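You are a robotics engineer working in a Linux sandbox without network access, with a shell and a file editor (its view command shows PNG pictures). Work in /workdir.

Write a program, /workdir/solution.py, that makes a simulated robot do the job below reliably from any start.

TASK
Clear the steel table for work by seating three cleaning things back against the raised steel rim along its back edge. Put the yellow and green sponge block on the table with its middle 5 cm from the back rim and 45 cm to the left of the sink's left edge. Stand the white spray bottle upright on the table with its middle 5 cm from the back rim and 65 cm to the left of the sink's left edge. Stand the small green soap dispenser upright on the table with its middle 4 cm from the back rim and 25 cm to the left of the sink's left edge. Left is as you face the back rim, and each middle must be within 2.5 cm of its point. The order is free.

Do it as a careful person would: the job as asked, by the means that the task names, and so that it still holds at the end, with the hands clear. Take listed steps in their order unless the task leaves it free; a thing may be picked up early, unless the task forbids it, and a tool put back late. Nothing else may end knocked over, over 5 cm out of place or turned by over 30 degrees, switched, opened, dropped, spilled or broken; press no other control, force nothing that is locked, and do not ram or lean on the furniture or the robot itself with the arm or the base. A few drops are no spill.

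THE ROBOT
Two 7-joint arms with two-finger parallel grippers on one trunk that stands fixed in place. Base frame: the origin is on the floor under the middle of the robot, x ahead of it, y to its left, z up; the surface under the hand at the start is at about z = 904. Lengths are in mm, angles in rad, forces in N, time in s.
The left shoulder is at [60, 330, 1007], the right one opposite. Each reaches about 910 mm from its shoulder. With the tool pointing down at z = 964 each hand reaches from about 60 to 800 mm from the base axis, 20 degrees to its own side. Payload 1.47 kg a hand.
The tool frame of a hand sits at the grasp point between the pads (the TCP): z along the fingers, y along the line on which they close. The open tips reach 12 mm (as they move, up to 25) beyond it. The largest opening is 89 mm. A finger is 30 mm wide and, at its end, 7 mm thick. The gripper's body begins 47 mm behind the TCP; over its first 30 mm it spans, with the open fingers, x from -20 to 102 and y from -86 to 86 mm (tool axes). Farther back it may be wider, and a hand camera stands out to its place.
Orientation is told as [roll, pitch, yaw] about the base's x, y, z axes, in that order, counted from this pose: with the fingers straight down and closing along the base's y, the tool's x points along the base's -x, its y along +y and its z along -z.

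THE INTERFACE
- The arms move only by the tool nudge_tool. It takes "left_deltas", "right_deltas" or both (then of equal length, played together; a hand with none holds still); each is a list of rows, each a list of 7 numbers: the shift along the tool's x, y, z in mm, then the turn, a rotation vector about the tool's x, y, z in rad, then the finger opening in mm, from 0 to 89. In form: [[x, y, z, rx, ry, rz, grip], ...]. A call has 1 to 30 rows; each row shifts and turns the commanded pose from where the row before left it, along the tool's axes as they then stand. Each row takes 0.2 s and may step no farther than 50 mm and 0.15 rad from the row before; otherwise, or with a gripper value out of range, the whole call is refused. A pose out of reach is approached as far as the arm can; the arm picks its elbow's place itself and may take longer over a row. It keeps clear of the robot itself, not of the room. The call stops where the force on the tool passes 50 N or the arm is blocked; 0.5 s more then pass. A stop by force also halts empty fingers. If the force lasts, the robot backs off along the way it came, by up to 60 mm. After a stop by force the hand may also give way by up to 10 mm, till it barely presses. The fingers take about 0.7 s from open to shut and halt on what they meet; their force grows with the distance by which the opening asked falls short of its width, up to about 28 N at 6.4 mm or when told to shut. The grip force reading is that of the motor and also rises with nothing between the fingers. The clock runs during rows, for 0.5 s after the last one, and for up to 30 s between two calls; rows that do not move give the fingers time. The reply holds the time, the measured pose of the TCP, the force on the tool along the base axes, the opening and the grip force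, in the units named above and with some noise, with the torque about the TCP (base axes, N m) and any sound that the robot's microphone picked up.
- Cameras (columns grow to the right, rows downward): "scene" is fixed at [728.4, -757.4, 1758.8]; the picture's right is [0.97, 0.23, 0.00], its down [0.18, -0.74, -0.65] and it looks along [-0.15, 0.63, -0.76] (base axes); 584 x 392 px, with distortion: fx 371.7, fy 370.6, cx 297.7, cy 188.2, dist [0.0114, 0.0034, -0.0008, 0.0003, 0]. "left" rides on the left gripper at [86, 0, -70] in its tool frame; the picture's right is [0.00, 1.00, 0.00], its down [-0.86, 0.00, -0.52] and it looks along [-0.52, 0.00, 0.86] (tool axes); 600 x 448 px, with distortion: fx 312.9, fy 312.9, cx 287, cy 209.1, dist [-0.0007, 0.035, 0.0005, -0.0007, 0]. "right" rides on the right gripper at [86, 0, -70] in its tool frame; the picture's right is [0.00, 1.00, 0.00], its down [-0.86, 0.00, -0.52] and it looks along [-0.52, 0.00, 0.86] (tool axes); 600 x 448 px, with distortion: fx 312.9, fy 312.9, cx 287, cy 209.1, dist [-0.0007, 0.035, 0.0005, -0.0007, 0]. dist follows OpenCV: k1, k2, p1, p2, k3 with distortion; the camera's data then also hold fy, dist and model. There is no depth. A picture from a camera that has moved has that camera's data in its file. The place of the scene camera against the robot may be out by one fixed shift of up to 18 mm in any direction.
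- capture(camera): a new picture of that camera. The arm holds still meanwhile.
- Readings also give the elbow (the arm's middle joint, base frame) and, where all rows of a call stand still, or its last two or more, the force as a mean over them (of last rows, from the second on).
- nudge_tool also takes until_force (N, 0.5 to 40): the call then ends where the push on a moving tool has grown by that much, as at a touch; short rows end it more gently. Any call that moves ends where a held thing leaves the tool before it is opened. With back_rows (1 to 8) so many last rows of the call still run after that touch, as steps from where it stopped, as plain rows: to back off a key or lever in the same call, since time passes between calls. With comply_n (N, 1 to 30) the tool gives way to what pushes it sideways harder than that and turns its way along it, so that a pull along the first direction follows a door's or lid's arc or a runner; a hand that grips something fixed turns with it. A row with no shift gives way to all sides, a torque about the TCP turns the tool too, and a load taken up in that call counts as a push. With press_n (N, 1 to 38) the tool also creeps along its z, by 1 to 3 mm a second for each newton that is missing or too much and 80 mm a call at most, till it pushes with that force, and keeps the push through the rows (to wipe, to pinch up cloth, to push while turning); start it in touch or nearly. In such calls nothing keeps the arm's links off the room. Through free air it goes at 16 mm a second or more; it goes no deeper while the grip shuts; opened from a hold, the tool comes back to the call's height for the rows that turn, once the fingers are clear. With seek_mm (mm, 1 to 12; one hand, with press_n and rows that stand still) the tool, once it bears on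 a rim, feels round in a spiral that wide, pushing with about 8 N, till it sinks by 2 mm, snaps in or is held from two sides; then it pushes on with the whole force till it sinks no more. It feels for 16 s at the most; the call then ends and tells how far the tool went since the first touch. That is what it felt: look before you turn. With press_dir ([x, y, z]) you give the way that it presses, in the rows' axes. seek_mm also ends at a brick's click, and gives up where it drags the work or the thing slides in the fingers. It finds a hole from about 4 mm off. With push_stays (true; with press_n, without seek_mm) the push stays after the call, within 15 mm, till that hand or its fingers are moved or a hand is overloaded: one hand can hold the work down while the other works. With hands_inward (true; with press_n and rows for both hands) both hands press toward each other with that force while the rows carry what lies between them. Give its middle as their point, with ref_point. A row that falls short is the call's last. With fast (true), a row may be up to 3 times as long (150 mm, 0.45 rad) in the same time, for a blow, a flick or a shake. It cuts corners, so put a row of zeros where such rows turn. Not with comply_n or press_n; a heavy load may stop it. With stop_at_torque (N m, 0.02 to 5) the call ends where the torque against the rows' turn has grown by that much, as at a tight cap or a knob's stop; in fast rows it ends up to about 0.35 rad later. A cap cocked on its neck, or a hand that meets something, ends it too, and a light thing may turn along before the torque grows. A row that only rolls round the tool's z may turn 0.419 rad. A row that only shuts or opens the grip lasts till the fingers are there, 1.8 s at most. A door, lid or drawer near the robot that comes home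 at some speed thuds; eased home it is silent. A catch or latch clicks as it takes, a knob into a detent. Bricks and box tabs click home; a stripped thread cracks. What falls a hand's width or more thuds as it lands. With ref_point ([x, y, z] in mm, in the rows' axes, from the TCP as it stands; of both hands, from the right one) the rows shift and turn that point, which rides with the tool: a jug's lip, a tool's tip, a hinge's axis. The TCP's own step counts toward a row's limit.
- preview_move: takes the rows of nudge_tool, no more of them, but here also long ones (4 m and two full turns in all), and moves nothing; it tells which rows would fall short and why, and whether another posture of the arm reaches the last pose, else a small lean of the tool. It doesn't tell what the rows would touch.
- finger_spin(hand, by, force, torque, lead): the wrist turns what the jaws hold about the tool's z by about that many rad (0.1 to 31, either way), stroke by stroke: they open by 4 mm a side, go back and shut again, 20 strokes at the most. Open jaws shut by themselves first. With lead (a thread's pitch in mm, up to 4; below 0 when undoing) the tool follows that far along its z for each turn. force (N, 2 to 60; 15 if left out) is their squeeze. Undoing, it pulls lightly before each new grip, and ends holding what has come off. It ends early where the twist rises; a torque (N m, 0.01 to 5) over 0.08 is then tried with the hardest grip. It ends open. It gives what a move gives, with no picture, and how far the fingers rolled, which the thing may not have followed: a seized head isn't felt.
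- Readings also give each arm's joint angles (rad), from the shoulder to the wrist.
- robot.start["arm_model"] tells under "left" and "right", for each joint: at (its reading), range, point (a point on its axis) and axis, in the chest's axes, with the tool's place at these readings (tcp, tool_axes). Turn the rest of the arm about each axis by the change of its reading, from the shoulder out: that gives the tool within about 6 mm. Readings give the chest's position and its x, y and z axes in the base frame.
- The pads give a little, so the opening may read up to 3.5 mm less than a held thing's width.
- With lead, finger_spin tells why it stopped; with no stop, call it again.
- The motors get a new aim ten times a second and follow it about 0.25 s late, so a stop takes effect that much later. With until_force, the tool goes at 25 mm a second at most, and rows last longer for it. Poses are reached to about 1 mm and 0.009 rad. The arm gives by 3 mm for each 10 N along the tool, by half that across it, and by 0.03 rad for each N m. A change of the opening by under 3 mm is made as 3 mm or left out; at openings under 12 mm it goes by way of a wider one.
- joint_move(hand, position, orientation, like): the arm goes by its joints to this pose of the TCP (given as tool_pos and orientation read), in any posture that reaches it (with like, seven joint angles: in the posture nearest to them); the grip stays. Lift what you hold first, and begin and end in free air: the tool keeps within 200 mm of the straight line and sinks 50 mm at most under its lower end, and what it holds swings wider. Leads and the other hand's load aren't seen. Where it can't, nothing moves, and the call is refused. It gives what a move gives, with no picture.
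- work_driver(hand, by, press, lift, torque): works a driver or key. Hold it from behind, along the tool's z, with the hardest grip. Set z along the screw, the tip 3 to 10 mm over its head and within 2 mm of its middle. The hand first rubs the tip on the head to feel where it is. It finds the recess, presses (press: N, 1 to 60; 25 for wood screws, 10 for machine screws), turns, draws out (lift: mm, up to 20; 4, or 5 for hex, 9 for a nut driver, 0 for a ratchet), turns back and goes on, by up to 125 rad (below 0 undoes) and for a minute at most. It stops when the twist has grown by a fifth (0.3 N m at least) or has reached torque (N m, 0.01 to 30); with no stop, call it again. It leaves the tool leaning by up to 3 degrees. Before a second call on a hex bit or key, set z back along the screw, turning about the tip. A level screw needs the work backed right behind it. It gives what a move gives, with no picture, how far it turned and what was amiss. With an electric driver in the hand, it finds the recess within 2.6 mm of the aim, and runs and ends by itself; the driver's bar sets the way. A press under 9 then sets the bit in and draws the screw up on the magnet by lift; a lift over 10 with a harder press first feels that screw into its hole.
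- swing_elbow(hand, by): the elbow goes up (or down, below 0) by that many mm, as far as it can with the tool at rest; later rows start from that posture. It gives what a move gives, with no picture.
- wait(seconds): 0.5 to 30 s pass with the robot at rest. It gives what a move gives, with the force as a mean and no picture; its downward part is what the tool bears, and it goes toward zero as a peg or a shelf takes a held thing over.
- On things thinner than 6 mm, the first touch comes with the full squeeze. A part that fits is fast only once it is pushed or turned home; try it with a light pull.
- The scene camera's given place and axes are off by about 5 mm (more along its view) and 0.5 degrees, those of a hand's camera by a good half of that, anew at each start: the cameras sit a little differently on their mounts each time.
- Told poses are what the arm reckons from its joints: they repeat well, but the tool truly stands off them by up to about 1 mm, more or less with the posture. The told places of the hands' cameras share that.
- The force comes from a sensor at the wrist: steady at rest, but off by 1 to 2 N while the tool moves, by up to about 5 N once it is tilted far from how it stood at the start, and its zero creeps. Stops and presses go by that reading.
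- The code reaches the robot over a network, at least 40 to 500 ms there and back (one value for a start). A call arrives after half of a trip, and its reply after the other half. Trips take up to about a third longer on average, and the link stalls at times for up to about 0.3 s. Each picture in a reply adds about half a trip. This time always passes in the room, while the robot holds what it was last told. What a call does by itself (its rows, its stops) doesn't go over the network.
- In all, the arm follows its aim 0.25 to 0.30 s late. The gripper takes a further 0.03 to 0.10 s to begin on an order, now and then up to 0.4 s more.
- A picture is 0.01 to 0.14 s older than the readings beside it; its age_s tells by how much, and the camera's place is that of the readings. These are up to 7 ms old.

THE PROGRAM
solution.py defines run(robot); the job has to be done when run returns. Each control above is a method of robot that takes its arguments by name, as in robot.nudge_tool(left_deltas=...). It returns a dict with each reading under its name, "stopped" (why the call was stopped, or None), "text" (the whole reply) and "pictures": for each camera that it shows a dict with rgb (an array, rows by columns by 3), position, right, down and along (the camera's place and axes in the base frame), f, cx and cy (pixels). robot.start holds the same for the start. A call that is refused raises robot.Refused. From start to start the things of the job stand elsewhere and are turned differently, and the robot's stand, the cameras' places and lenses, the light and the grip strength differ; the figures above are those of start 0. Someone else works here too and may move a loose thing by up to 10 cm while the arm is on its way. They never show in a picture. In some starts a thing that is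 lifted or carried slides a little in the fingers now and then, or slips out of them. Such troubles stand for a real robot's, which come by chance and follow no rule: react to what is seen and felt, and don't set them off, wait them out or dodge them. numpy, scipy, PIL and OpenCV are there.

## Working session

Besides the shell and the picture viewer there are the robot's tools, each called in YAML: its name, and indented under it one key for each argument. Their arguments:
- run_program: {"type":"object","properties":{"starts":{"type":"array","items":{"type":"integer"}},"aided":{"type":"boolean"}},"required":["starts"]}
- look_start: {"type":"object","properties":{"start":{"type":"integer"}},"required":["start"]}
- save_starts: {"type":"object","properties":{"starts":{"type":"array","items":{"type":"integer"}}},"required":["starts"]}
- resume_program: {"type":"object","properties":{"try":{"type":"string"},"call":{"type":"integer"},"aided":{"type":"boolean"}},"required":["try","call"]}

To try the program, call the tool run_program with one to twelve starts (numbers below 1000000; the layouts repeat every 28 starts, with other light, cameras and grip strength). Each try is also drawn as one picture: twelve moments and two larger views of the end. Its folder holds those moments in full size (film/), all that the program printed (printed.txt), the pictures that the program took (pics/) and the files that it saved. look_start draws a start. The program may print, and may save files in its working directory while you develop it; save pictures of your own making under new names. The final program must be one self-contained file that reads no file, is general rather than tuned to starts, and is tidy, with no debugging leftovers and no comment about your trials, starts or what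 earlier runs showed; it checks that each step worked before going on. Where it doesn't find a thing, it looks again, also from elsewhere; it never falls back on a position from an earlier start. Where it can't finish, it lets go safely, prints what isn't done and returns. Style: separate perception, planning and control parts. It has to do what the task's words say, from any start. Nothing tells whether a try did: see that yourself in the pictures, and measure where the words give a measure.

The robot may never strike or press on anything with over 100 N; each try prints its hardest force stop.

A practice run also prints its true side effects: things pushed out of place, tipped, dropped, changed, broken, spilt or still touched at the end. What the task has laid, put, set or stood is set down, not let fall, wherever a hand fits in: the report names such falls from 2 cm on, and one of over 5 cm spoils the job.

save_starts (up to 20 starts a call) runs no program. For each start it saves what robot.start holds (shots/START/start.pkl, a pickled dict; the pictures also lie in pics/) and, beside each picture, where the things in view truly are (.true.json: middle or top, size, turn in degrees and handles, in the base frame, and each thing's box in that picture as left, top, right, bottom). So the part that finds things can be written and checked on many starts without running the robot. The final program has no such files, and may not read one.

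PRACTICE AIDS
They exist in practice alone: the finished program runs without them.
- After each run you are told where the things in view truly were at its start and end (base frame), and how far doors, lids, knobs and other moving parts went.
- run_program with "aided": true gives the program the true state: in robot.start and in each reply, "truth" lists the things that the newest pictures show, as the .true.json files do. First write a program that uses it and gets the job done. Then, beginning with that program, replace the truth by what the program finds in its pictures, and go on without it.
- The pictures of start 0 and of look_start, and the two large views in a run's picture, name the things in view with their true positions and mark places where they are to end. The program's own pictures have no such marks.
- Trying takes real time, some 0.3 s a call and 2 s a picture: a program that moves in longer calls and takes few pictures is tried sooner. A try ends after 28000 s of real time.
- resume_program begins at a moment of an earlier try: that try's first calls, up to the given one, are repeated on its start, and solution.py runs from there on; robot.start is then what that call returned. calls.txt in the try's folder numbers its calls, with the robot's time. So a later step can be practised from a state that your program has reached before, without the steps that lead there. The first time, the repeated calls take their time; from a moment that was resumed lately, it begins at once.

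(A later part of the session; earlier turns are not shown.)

```bash
cd /workdir && ls -la . src dev runs && cat src/00_head.py src/10_shapes.py
```

```text
.:
total 88
drwxr-xr-x  9 agent agent  4096 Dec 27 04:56 .
drwxr-xr-x 22 root  root   4096 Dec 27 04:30 ..
drwxr-xr-x  2 agent agent  4096 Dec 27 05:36 dev
-rw-r--r--  1 agent agent   628 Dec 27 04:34 mont.py
drwxr-xr-x  2 agent agent  4096 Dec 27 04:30 pics
drwxr-xr-x 39 agent agent  4096 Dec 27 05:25 runs
drwxr-xr-x 30 agent agent  4096 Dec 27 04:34 shots
-rw-r--r--  1 agent agent 41697 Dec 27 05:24 solution.py
drwxr-xr-x  2 agent agent  4096 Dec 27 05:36 src
drwxr-xr-x  3 agent agent  4096 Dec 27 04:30 start0
-rw-r--r--  1 agent agent   543 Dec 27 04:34 summ.py
drwxr-xr-x  2 agent agent  4096 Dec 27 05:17 v

dev:
total 112
drwxr-xr-x 2 agent agent 4096 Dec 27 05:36 .
drwxr-xr-x 9 agent agent 4096 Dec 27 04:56 ..
-rw-r--r-- 1 agent agent 5051 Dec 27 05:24 aid1.py
-rw-r--r-- 1 agent agent 2225 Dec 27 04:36 base.py
-rw-r--r-- 1 agent agent  580 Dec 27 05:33 c1.py
-rw-r--r-- 1 agent agent 2009 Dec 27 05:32 c2.py
-rw-r--r-- 1 agent agent 1240 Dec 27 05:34 c3.py
-rw-r--r-- 1 agent agent  536 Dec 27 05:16 d2.py
-rw-r--r-- 1 agent agent  440 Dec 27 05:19 d3.py
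-rw-r--r-- 1 agent agent  556 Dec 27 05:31 data.py
-rw-r--r-- 1 agent agent 1888 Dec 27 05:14 diag.py
-rw-r--r-- 1 agent agent  989 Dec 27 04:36 e1.py
-rw-r--r-- 1 agent agent 1256 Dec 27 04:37 e2.py
-rw-r--r-- 1 agent agent 1479 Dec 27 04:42 e3.py
-rw-r--r-- 1 agent agent  982 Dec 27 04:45 e4.py
-rw-r--r-- 1 agent agent 1157 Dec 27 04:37 geo.py
-rw-r--r-- 1 agent agent  950 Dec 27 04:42 kin.py
-rw-r--r-- 1 agent agent  724 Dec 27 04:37 m1.py
-rw-r--r-- 1 agent agent  277 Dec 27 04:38 m2.py
-rw-r--r-- 1 agent agent  880 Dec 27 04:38 m3.py
-rw-r--r-- 1 agent agent  712 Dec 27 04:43 m4.py
-rw-r--r-- 1 agent agent 1170 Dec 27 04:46 m5.py
-rw-r--r-- 1 agent agent 2868 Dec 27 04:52 m6.py
-rw-r--r-- 1 agent agent  836 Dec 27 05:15 m7.py
-rw-r--r-- 1 agent agent  404 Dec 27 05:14 tg.py
-rw-r--r-- 1 agent agent 1016 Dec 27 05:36 tp1.py
-rw-r--r-- 1 agent agent 1711 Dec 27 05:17 tplan.py

runs:
total 156
drwxr-xr-x 39 agent agent 4096 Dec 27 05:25 .
drwxr-xr-x  9 agent agent 4096 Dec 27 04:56 ..
drwxr-xr-x  3 agent agent 4096 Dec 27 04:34 003_start2
drwxr-xr-x  3 agent agent 4096 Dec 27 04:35 004_start19
drwxr-xr-x  4 agent agent 4096 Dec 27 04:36 005_start0
drwxr-xr-x  4 agent agent 4096 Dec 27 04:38 006_start0
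drwxr-xr-x  4 agent agent 4096 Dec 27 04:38 006_start4
drwxr-xr-x  4 agent agent 4096 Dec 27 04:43 007_start21
drwxr-xr-x  4 agent agent 4096 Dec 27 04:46 008_start21
drwxr-xr-x  4 agent agent 4096 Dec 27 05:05 009_start0
drwxr-xr-x  4 agent agent 4096 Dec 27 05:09 010_start0
drwxr-xr-x  4 agent agent 4096 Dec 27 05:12 011_start1
drwxr-xr-x  4 agent agent 4096 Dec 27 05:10 011_start3
drwxr-xr-x  4 agent agent 4096 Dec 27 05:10 011_start4
drwxr-xr-x  4 agent agent 4096 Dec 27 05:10 011_start5
drwxr-xr-x  4 agent agent 4096 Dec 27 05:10 011_start6
drwxr-xr-x  4 agent agent 4096 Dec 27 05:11 011_start7
drwxr-xr-x  4 agent agent 4096 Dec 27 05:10 011_start8
drwxr-xr-x  4 agent agent 4096 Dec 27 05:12 011_start9
drwxr-xr-x  4 agent agent 4096 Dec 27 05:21 012_start10
drwxr-xr-x  4 agent agent 4096 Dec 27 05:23 012_start11
drwxr-xr-x  4 agent agent 4096 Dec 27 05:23 012_start12
drwxr-xr-x  4 agent agent 4096 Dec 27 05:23 012_start13
drwxr-xr-x  4 agent agent 4096 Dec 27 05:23 012_start3
drwxr-xr-x  4 agent agent 4096 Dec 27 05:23 012_start4
drwxr-xr-x  4 agent agent 4096 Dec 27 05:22 012_start5
drwxr-xr-x  4 agent agent 4096 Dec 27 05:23 012_start6
drwxr-xr-x  4 agent agent 4096 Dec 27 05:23 012_start7
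drwxr-xr-x  4 agent agent 4096 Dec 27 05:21 012_start8
drwxr-xr-x  4 agent agent 4096 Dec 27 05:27 013_start10
drwxr-xr-x  4 agent agent 4096 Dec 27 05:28 013_start14
drwxr-xr-x  4 agent agent 4096 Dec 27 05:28 013_start15
drwxr-xr-x  4 agent agent 4096 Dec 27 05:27 013_start16
drwxr-xr-x  4 agent agent 4096 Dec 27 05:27 013_start17
drwxr-xr-x  4 agent agent 4096 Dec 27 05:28 013_start18
drwxr-xr-x  4 agent agent 4096 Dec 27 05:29 013_start19
drwxr-xr-x  4 agent agent 4096 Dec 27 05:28 013_start20
drwxr-xr-x  4 agent agent 4096 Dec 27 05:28 013_start5
drwxr-xr-x  4 agent agent 4096 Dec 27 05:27 013_start8

src:
total 68
drwxr-xr-x 2 agent agent  4096 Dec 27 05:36 .
drwxr-xr-x 9 agent agent  4096 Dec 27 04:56 ..
-rw-r--r-- 1 agent agent   600 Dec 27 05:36 00_head.py
-rw-r--r-- 1 agent agent  9593 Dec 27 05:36 10_shapes.py
-rw-r--r-- 1 agent agent 13391 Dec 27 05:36 20_perception.py
-rw-r--r-- 1 agent agent 23175 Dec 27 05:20 30_plan.py
-rw-r--r-- 1 agent agent  3729 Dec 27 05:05 40_control.py
"""Seat a sponge, a spray bottle and a soap dispenser along the back rim of a steel table.

Parts: shapes (what things, room and robot look like), perception (pictures to poses),
planning (poses to checked tool paths), control (paths to robot calls) and the job itself.
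Lengths are in mm and angles in rad, in the base frame unless said otherwise.
"""
from collections import namedtuple
from itertools import combinations, product

import cv2
import numpy as np
from scipy.spatial.transform import Rotation

TABLE_Z = 904.0
DEG = np.pi / 180
UP = np.array([0.0, 0.0, 1.0])
HANDS = ("left", "right")


# ======================================================================================
# Shapes
# ======================================================================================

class Frame:
    """A rigid pose: origin p and axes R (as columns)."""

    def __init__(self, p=(0, 0, 0), R=np.eye(3)):
        self.p, self.R = np.array(p, float), np.array(R, float)

    def __mul__(self, other):
        return Frame(self.p + self.R @ other.p, self.R @ other.R)

    def inverse(self):
        return Frame(-self.R.T @ self.p, self.R.T)

    def outward(self, points):
        return np.asarray(points, float) @ self.R.T + self.p

    def inward(self, points):
        return (np.asarray(points, float) - self.p) @ self.R

    def shifted(self, by):
        return Frame(self.p + by, self.R)

    def angle_to(self, other):
        return np.arccos(np.clip((np.sum(self.R * other.R) - 1) / 2, -1, 1))

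    @property
    def yaw(self):
        return np.arctan2(self.R[1, 0], self.R[0, 0])


def turn(axis, angle):
    """The rotation about coordinate axis 0, 1 or 2."""
    R = np.eye(3)
    i, j = (axis + 1) % 3, (axis + 2) % 3
    R[i, i] = R[j, j] = np.cos(angle)
    R[j, i], R[i, j] = np.sin(angle), -np.sin(angle)
    return R


def wrap(angle):
    return (angle + np.pi) % (2 * np.pi) - np.pi


def on_table(x, y, yaw=0.0):
    return Frame((x, y, TABLE_Z), turn(2, yaw))


class Solid:
    """A union of upright prisms: rows of (x, y, half x, half y, corner radius, bottom, top)."""

    def __init__(self, prisms):
        x, y, a, b, self.radius, bottom, top = np.array(prisms, float).T
        self.middle = np.column_stack([x, y, (bottom + top) / 2])
        self.half = np.column_stack([a - self.radius, b - self.radius, (top - bottom) / 2])
        self.low = np.array([min(x - a), min(y - b), min(bottom)])
        self.high = np.array([max(x + a), max(y + b), max(top)])

    def distance(self, points):
        """Signed distance of points, given in the solid's own frame."""
        d = np.abs(points[:, None] - self.middle) - self.half
        side = (np.hypot(np.maximum(d[..., 0], 0), np.maximum(d[..., 1], 0))
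                + np.minimum(np.maximum(d[..., 0], d[..., 1]), 0) - self.radius)
        outside = np.hypot(np.maximum(side, 0), np.maximum(d[..., 2], 0))
        return (outside + np.minimum(np.maximum(side, d[..., 2]), 0)).min(axis=1)

    def touches(self, points, radii):
        near = np.all((points > self.low - radii[:, None]) & (points < self.high + radii[:, None]), axis=1)
        return near.any() and bool((self.distance(points[near]) < radii[near]).any())


def block(x0, x1, y0, y1, bottom, top):
    return (x0 + x1) / 2, (y0 + y1) / 2, (x1 - x0) / 2, (y1 - y0) / 2, 0, bottom, top


def post(x, y, radius, bottom, top):
    return x, y, radius, radius, radius, bottom, top


def ring(z, x, a, b, radius, per_corner=5):
    """Points round a level rounded rectangle."""
    angles = np.concatenate([np.linspace(k, k + 1, per_corner) for k in range(4)]) * np.pi / 2
    signs = np.repeat([(1, 1), (-1, 1), (-1, -1), (1, -1)], per_corner, axis=0)
    xy = signs * (a - radius, b - radius) + radius * np.column_stack([np.cos(angles), np.sin(angles)])
    return np.column_stack([xy[:, 0] + x, xy[:, 1], np.full(len(xy), float(z))])


PLAIN, GREEN, YELLOW, ORANGE, PARTLY_GREEN, PARTLY_ORANGE = range(1, 7)


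class Shape:
    """A thing in its own frame: origin under its middle, x along its width, z up.

    It is built of parts (colour, sections); a section is (z, x, half x, half y, corner radius).
    """

    def __init__(self, body, head=()):
        self.slabs, prisms, head_prisms = [], [], []
        for index, (colour, sections) in enumerate([*body, *head]):
            for lower, upper in zip(sections, sections[1:]):
                self.slabs.append((colour, ring(*lower), ring(*upper)))
                lower, upper = np.array(lower, float), np.array(upper, float)
                count = 1 + int(np.abs(upper - lower)[1:4].max() / 4)
                for k in range(count):
                    z, x, a, b, radius = lower + (upper - lower) * (k + 0.5) / count
                    half = (upper[0] - lower[0]) / count / 2
                    (prisms if index < len(body) else head_prisms).append((x, 0, a, b, radius, z - half, z + half))
        self.colours = [colour for colour, _, _ in self.slabs]
        self.corners = np.array([np.vstack(rings) for _, *rings in self.slabs])
        self.solid, self.head = Solid(prisms + head_prisms), Solid(head_prisms) if head else None
        self.hull = np.unique(self.corners.reshape(-1, 3).round(1), axis=0)
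        self.middle = np.array([(self.solid.low[0] + self.solid.high[0]) / 2, 0, self.solid.high[2] / 2])

    def lowest(self, pose):
        return pose.outward(self.hull)[:, 2].min()


SPRAY, SOAP, SPONGE = "spray bottle", "soap dispenser", "sponge"
SHAPES = {
    SPRAY: Shape([
        (PLAIN, [(0, 0, 50, 27, 27), (7, 0, 52.5, 29, 29)]),
        (PARTLY_ORANGE, [(7, 0, 52.5, 29, 29), (45, 0, 52.5, 29, 29), (97, 0, 52.5, 29, 29)]),
        (PLAIN, [(97, 0, 52.5, 29, 29), (112, 0, 47, 27, 27), (145, 0, 29, 20, 20), (170, 0, 15.5, 14.5, 14.5),
                 (178, 0, 13, 13, 13), (207, 0, 13, 13, 13)]),
        (ORANGE, [(207, 0, 16, 16, 16), (226, 0, 16, 16, 16)]),
        (ORANGE, [(226, 0, 10.5, 10.5, 10.5), (239, 0, 10.5, 10.5, 10.5)]),
    ], [
        (PLAIN, [(226, -33, 5, 12, 2), (239, -25, 14, 12, 2)]),
        (PLAIN, [(239, -13, 25, 12.5, 2), (251, 4, 41, 12.5, 2), (269, 10, 35, 12, 2)]),
        (ORANGE, [(251, 52, 6.5, 8.5, 2), (268, 52, 6.5, 8.5, 2)]),
        (ORANGE, [(199, 42, 3, 6, 1), (222, 43, 4.5, 6.5, 1), (246, 36, 5, 6.5, 1)]),
    ]),
    SOAP: Shape([
        (GREEN, [(0, 0, 37, 23, 21), (4, 0, 39, 25, 22), (33, 0, 39, 25, 22)]),
        (PARTLY_GREEN, [(33, 0, 39, 25, 22), (71, 0, 39, 25, 22)]),
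        (GREEN, [(71, 0, 39, 25, 22), (80, 0, 38, 24.5, 22), (92, 0, 30, 20.5, 19), (109, 0, 12.5, 12.5, 12.5),
                 (120, 0, 12.5, 12.5, 12.5)]),
        (PLAIN, [(120, 0, 15.5, 15.5, 15.5), (137, 0, 15.5, 15.5, 15.5)]),
        (PLAIN, [(137, 0, 4, 4, 4), (155, 0, 4, 4, 4)]),
    ], [
        (PLAIN, [(155, 2, 13, 11.5, 6), (169, 2, 13, 11.5, 6)]),
        (PLAIN, [(155, 27, 12, 7, 2), (168, 27, 12, 7, 2)]),
        (PLAIN, [(150, 36, 3, 3, 3), (155, 36, 3, 3, 3)]),
    ]),
    SPONGE: Shape([
        (YELLOW, [(0, 0, 45, 30, 7), (24, 0, 45, 30, 7)]),
        (GREEN, [(24, 0, 45, 30, 7), (32, 0, 45, 30, 7)]),
    ]),
}
# Where each thing shows its colour: (colour, [(distance ahead of its axis, height)]).
MARKS = {SPRAY: (ORANGE, [(52, 260), (42, 222), (0, 218), (0, 55)]), SOAP: (GREEN, [(0, 85), (0, 45)]),
         SPONGE: (GREEN, [(0, 32)])}

# The bench frame lies on the table where the line of the sink's left edge meets the back rim;
# its x points into the rim and its y to the left.
GOALS = {SPRAY: (-50.0, 650.0), SOAP: (-40.0, 250.0), SPONGE: (-50.0, 450.0)}
TABLE_DEPTH, TABLE_LENGTH, RIM_HEIGHT = 680.0, 1290.0, 100.0
SINK_MIDDLE, SINK_HALF, SINK_CORNER = (-385.0, -197.0), 200.0, 70.0        # its outline as it looks from above
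TABLE_TOP = Solid([block(-TABLE_DEPTH, 40, -1000, TABLE_LENGTH, -300, 0)])
BACK_RIM = Solid([block(0, 300, -1000, TABLE_LENGTH, 0, RIM_HEIGHT), block(20, 300, -1000, TABLE_LENGTH, 0, 1500)])
FITTINGS = Solid([
    block(-1500, 40, TABLE_LENGTH, TABLE_LENGTH + 300, -300, 1500),     # side wall
    block(-320, -60, -290, -155, 0, 380),                               # tap and overflow tube
    post(-385, -440, 60, 0, 280),                                       # dish soap
    block(-775, -555, 990, 1080, -60, 18),                              # can opener: plate
    block(-768, -675, 1008, 1058, -150, 115),                           # can opener: head
    block(-925, -725, 1013, 1053, 85, 152),                             # can opener: crank
    block(-250, 0, 1105, TABLE_LENGTH, 0, 110),                         # cup and box in the corner
])
STAND = Solid([post(-105, 0, 30, 700, 1550), post(-105, 0, 90, 1550, 1800)])


def finger_reach(opening):
    """How far the finger tips stand out beyond the TCP."""
    return np.sqrt(54.7 ** 2 - (35 - (89 - opening) / 2) ** 2) - 30


def finger_spheres(opening):
    """Spheres (x, y, z, radius) in the tool frame that fill the two fingers."""
    tip, half = finger_reach(opening), opening / 2
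    one = [(x, half + 3.5, tip - 3.5, 3.5) for x in (-11.5, 0, 11.5)]
    one += [(x, half + 7, tip - back, 7) for x in (-8, 8) for back in (16, 26, 36)]
    one += [(0, half + 13, tip - 52, 13), (0, 0.72 * half + 41, tip - 78, 14)]
    return np.array(one + [(x, -y, z, r) for x, y, z, r in one])


PALM_SPHERES = np.array(
    [(x, y, -66, 20) for x in (-17, 17) for y in (-32, 0, 32)]
    + [(0, y, z, 40) for y in (-16, 16) for z in (-95, -128)]
    + [(-38, 0, -100, 30), (90, 0, -83, 22), (62, 0, -104, 18), (0, 0, -170, 48)], float)

# Spheres (link, x, y, z, radius) of the arm when it points straight up, counted from its shoulder.
ARM_SPHERES = np.array(
    [(0, 0, 0, z, 70) for z in (-220, -150, -80)]
    + [(2, 0, y, 0, 62) for y in (-55, 0, 55)] + [(2, 0, y, 90, 55) for y in (-40, 40)] + [(2, 0, 0, 160, 55)]
    + [(3, 15, 0, 225, 55)] + [(3, 52, y, 293, 55) for y in (-60, 0, 60)]
    + [(4, 10, y, 355, 50) for y in (-45, 45)] + [(4, -25, 0, z, 50) for z in (410, 465)]
    + [(5, -25, y, 520, 42) for y in (-25, 25)] + [(5, -25, y, z, 42) for y in (-48, 48) for z in (578, 635)]
    + [(6, -25, 0, 635, 48), (6, -63, 0, 640, 48), (6, -101, 0, 632, 44), (6, -101, 0, 675, 44)], float)
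```

```bash
cd /workdir && cat src/20_perception.py
```

```text
# ======================================================================================
# Perception
# ======================================================================================

def ramp(value, start, end):
    """0 at `start`, 1 at `end` and level beyond them."""
    return np.clip((value - start) / (end - start), 0, 1)


class View:
    """An undistorted picture, its camera and what each pixel says about colours and edges."""

    def __init__(self, picture, shrink=1):
        self.camera = Frame(picture["position"], np.column_stack([picture[k] for k in ("right", "down", "along")]))
        focal, centre = np.array([picture["f"], picture["fy"]]), np.array([picture["cx"], picture["cy"]])
        lens = np.array([[focal[0], 0, centre[0]], [0, focal[1], centre[1]], [0, 0, 1]])
        rgb = cv2.undistort(np.asarray(picture["rgb"], np.float32), lens, np.array(picture["dist"], float))
        rgb = cv2.resize(rgb, None, fx=1 / shrink, fy=1 / shrink, interpolation=cv2.INTER_AREA)
        rgb = cv2.GaussianBlur(rgb, (0, 0), 0.7 / shrink)
        self.focal, self.centre = focal / shrink, (centre + 0.5) / shrink - 0.5
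        self.size = np.array(rgb.shape[1::-1])
        grey = rgb.mean(axis=2)
        lit = rgb[(grey >= min(80, np.median(grey))) & (rgb.max(axis=2) <= max(245, np.median(rgb.max(axis=2))))] + 1
        logs = np.log(rgb / np.median(lit / lit.mean(axis=1, keepdims=True), axis=0) + 12)
        a, b = logs[..., 1] - logs[..., 0], logs[..., 1] - logs[..., 2]
        hue, strength = np.degrees(np.arctan2(b, a)) % 360, np.hypot(a, b)

        def tint(low, high, least):
            return ramp(hue, low - 5, low + 5) * ramp(hue, high + 5, high - 5) * ramp(strength, least - 0.1, least + 0.1)

        green, yellow, orange, self.red = tint(18, 72, 0.38), tint(72, 108, 0.38), tint(110, 158, 0.5), tint(166, 205, 0.5)
        self.masks = {GREEN: green, YELLOW: yellow, ORANGE: orange}
        self.dark = ramp(grey / np.median(lit), 0.5, 0.36) * ramp(strength, 0.35, 0.2)
        self.shade = np.log(grey + 20)
        # The fingers are dark and may hide anything, so a dark pixel speaks against no colour.
        seen = 1 - self.dark
        self.evidence = np.zeros((7, *grey.shape), np.float32)
        for colour, mask in self.masks.items():
            self.evidence[colour] = mask - (1 - mask) * seen
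        self.evidence[PLAIN] = -(green + yellow + orange + self.red)
        self.evidence[PARTLY_GREEN], self.evidence[PARTLY_ORANGE] = green, 0.7 * (orange + yellow)
        smooth = cv2.GaussianBlur(self.shade, (0, 0), 0.9)
        slope = np.hypot(*np.gradient(smooth))
        self.edges = (ramp(slope, 0.006, 0.035) - 0.3) * cv2.erode(seen, np.ones((5, 5)))

    def project(self, points):
        """Pixels of points; those behind the camera land far outside the picture."""
        local = self.camera.inward(points)
        return local[..., :2] / np.maximum(local[..., 2:], 10) * self.focal + self.centre

    def at_height(self, pixel, height):
        """The point that a pixel shows at a height over the table, or None if it looks past that level."""
        ray = self.camera.R @ np.append((np.asarray(pixel) - self.centre) / self.focal, 1)
        length = (TABLE_Z + height - self.camera.p[2]) / ray[2]
        return self.camera.p + length * ray if 0 < length < 2000 else None

    def sample(self, image, points):
        """An image's values at a grid of points; NaN outside the picture."""
        pixels = np.clip(self.project(points), -10, 2000).astype(np.float32)
        return cv2.remap(image.astype(np.float32), pixels, None, cv2.INTER_LINEAR, borderValue=np.nan)

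    def compare(self, shape, pose):
        """Draws a thing and holds it against the picture: (score, coloured pixels, their score)."""
        corners = pose.outward(shape.corners)
        pixels = np.clip(self.project(corners), -2000, 2000)
        low = np.maximum(pixels.min(axis=(0, 1)) - 2, 0).astype(int)
        high = np.minimum(pixels.max(axis=(0, 1)) + 3, self.size).astype(int)
        if np.any(high - low < 3):
            return np.zeros(3)
        drawn = np.zeros((high - low)[::-1], np.uint8)
        outlines = ((pixels - low) * 16).round().astype(np.int32)
        for index in np.argsort(-np.linalg.norm(corners.mean(axis=1) - self.camera.p, axis=1)):
            cv2.fillConvexPoly(drawn, cv2.convexHull(outlines[index]), shape.colours[index], shift=4)
        window = np.s_[low[1]:high[1], low[0]:high[0]]
        votes = np.take_along_axis(self.evidence[(slice(None), *window)], drawn[None], axis=0)[0]
        coloured = votes[(drawn >= GREEN) & (drawn <= ORANGE)]
        body = np.minimum(drawn, 1)
        outline = body > cv2.erode(body, cv2.getStructuringElement(cv2.MORPH_CROSS, (3, 3)))
        return np.array([votes.sum() + self.edges[window][outline].sum(), np.abs(coloured).sum(), coloured.sum()])


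def blobs(mask, least):
    """(centre, pixels) of each patch of a soft mask that has at least so many pixels."""
    count, labels, stats, centres = cv2.connectedComponentsWithStats((mask > 0.5).astype(np.uint8))
    return [(centres[k], np.argwhere(labels == k)[:, ::-1]) for k in range(1, count) if stats[k, 4] >= least]


def climb(score, steps, halvings):
    """The offsets near zero at which `score` is highest, found with steps that halve."""
    best, steps = np.zeros(len(steps)), np.diag(np.array(steps, float))
    top = score(best)
    for _ in range(halvings):
        for _ in range(8):
            before = top
            for step in steps:
                for trial in (best + step, best - step):
                    value = score(trial)
                    if value > top:
                        best, top = trial, value
                        break
            if top == before:
                break
        steps /= 2
    return best


def find_sink(views):
    """The bench frame at which the sink's outline best parts bright steel from the darker basin."""
    cell = 2.5
    xs, ys = np.arange(0, 1200, cell), np.arange(-1250, 450, cell)
    grid = np.stack(np.broadcast_arrays(xs[:, None], ys, TABLE_Z), axis=-1)
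    slopes, counts = np.zeros((2, *grid.shape[:2]), np.float32), np.zeros(grid.shape[:2])
    for view in views:
        slope = np.array(np.gradient(cv2.GaussianBlur(view.sample(view.shade, grid), (0, 0), 1.0)))
        length = np.hypot(*slope)
        slopes += np.nan_to_num(slope / (length + 0.05))
        counts += np.isfinite(length)
    slopes /= np.sqrt(np.maximum(counts, 1))
    straight, quarter = SINK_HALF - SINK_CORNER, np.linspace(0, np.pi / 2, 12)
    normals = np.vstack([np.tile((1, 0), (30, 1)), np.column_stack([np.cos(quarter), np.sin(quarter)])])
    points = np.column_stack([np.full(42, straight), np.r_[np.linspace(-straight, straight, 30), [straight] * 12]])
    sides = [turn(2, k * np.pi / 2)[:2, :2].T for k in range(4)]
    points = np.vstack([(points + SINK_CORNER * normals) @ side for side in sides]) + SINK_MIDDLE
    normals = np.vstack([normals @ side for side in sides])

    def scores(origins, yaw):
        R = turn(2, yaw)[:2, :2].T
        cells = ((origins[:, None] + points @ R - (xs[0], ys[0]))[..., ::-1] / cell).astype(np.float32)
        return sum(cv2.remap(slope, cells, None, cv2.INTER_LINEAR) @ part for slope, part in zip(slopes, (normals @ R).T))

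    origins = np.array(list(product(np.arange(650, 1100, 5.0), np.arange(-850, 200, 5.0))))
    rough = [(scores(origins, yaw), yaw) for yaw in np.arange(-12, 13, 2) * DEG]
    values, yaw = max(rough, key=lambda row: row[0].max())
    start = np.append(origins[values.argmax()], yaw)
    x, y, yaw = start + climb(lambda d: scores((start + d)[None, :2], (start + d)[2])[0], (3, 3, 0.5 * DEG), 3)
    return on_table(x, y, yaw) if values.max() > 25 else None


def find_bench(views):
    """The bench frame from the sink's outline and the bright line at the foot of the rim, or None."""
    sink = find_sink(views)
    if sink is None:
        return None
    across, feet = np.arange(-45.0, 46.0), []
    for view, shift in product(views, (-150, 0, 150)):
        along = sink.inward(view.camera.p)[1] + shift + np.arange(-70.0, 71.0, 5.0)
        strip = view.sample(view.shade, sink.outward(np.stack(np.broadcast_arrays(across, along[:, None], 0), axis=-1)))
        if np.isfinite(strip).all() and -100 < along.mean() < TABLE_LENGTH - 250:
            profile = np.median(strip, axis=0)
            ridge = (2 * profile[6:-6] - profile[:-12] - profile[12:])[9:-9]
            if ridge.max() > 0.06:
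                feet.append((across[15 + ridge.argmax()] + 1, along.mean()))
    if len(feet) < 2:
        return None
    x, y = np.transpose(feet)
    good = np.abs(x - np.median(x)) < 16
    feet = sink.outward(np.column_stack([x, y, np.zeros(len(x))])[good])
    yaw = -np.polyfit(feet[:, 1], feet[:, 0], 1)[0] if np.ptp(feet[:, 1]) > 400 else sink.yaw
    axes = on_table(0, 0, yaw if abs(yaw) > 1.2 * DEG else 0.0)     # less than that is the cameras' own error
    edge = sink.outward((SINK_MIDDLE[0], 0, 0))
    return axes * Frame((axes.inward(feet)[:, 0].mean(), axes.inward(edge)[1], 0))


def on_work_top(bench, point):
    x, y, _ = bench.inward(point)
    return -TABLE_DEPTH < x < 0 and -150 < y < TABLE_LENGTH - 190


def find_litter(views, bench):
    """Small red or black things on the table, as rows (x, y, radius, height)."""
    found = []
    for view in views:
        for mask, height in ((view.red, 8), (view.dark, 30)):
            for centre, pixels in blobs(mask, 60):
                place = view.at_height(centre, height / 2)
                if place is None or not on_work_top(bench, place) or bench.inward(place)[1] < 40:
                    continue
                scale = view.camera.inward(place)[2] / view.focal[0]
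                radius = scale * cv2.minEnclosingCircle(pixels.astype(np.float32))[1]
                filled = len(pixels) * scale ** 2 / (np.pi * radius ** 2)
                if 15 < radius < 60 and filled > (0.3 if mask is view.red else 0.6):
                    found.append((filled, *place[:2], radius + 3, height))
    litter = []
    for _, *item in sorted(found, reverse=True):
        if all(np.hypot(item[0] - x, item[1] - y) > radius for x, y, radius, _ in litter):
            litter.append(tuple(item))
    return litter


Sighting = namedtuple("Sighting", "pose score pixels match")


def weigh(name, views, pose):
    """How well a pose explains the views; one in which the thing is hidden counts only a little against it."""
    rows = np.array([view.compare(SHAPES[name], pose) for view in views])
    weights = np.where(rows[:, 0] < 0, 0.3, 1.0)
    score, pixels, matched = weights @ rows
    return Sighting(pose, score, pixels, matched / max(pixels, 1))


def fit_standing(name, views, pose, step=8.0):
    """The best sighting of a thing that stands on the table near a pose."""
    def at(change):
        return on_table(*(pose.p[:2] + turn(2, bearing)[:2, :2] @ change[:2]), pose.yaw + change[2])

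    bearing = np.arctan2(*(pose.p - views[0].camera.p)[1::-1])
    return weigh(name, views, at(climb(lambda d: weigh(name, views, at(d)).score, (step, step, 1.5 * step * DEG), 4)))


def search(name, views, bench):
    """Sightings of a standing thing anywhere on the table, best first, grown from patches of its colours."""
    colour, marks = MARKS[name]
    guesses = {}
    for view in views:
        for (centre, _), (ahead, height) in product(blobs(view.masks[colour], 8), marks):
            point = view.at_height(centre, height)
            for yaw in range(0, 360, 30) if point is not None else ():
                pose = on_table(*point[:2], yaw * DEG) * Frame((-ahead, 0, 0))
                if on_work_top(bench, pose.p):
                    guesses[(*(pose.p[:2] / 10).round(), yaw)] = pose
    ranked, tried = sorted((weigh(name, views, pose) for pose in guesses.values()), key=lambda s: -s.score), []
    for guess in ranked:
        if len(tried) < 6 and all(np.linalg.norm(guess.pose.p - pose.p) > 40 or guess.pose.angle_to(pose) > 1.2
                                  for pose in tried):
            tried.append(guess.pose)
    return sorted((fit_standing(name, views, pose) for pose in tried), key=lambda s: -s.score)


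def is_sure(sighting):
    return sighting.pixels > 100 and sighting.match > 0.3 and sighting.score > 100


def find_things(views, bench):
    """The poses of the job's things that the views show for sure; no two take the same place."""
    choices = [[s for s in search(name, views, bench) if is_sure(s)] + [None] for name in SHAPES]

    def worth(choice):
        found = [s for s in choice if s]
        apart = all(np.linalg.norm(a.pose.p - b.pose.p) > 50 for a, b in combinations(found, 2))
        return sum(s.score for s in found) * apart

    return {name: s.pose for name, s in zip(SHAPES, max(product(*choices), key=worth)) if s}


def fit_held(name, view, tool, load):
    """The pose in the tool's frame of a held thing that may have slid or swung since it was at `load`."""
    def at(change):
        return Frame((change[0], 0, change[1]), turn(1, change[2])) * load * Frame(R=turn(2, change[3]))

    def score(change):
        return view.compare(SHAPES[name], tool * at(change))[0] - 1.5 * np.sum((change / (3, 3, DEG, 2 * DEG)) ** 2)

    return weigh(name, [view], tool * at(climb(score, (6, 4, 3 * DEG, 6 * DEG), 3)))
```

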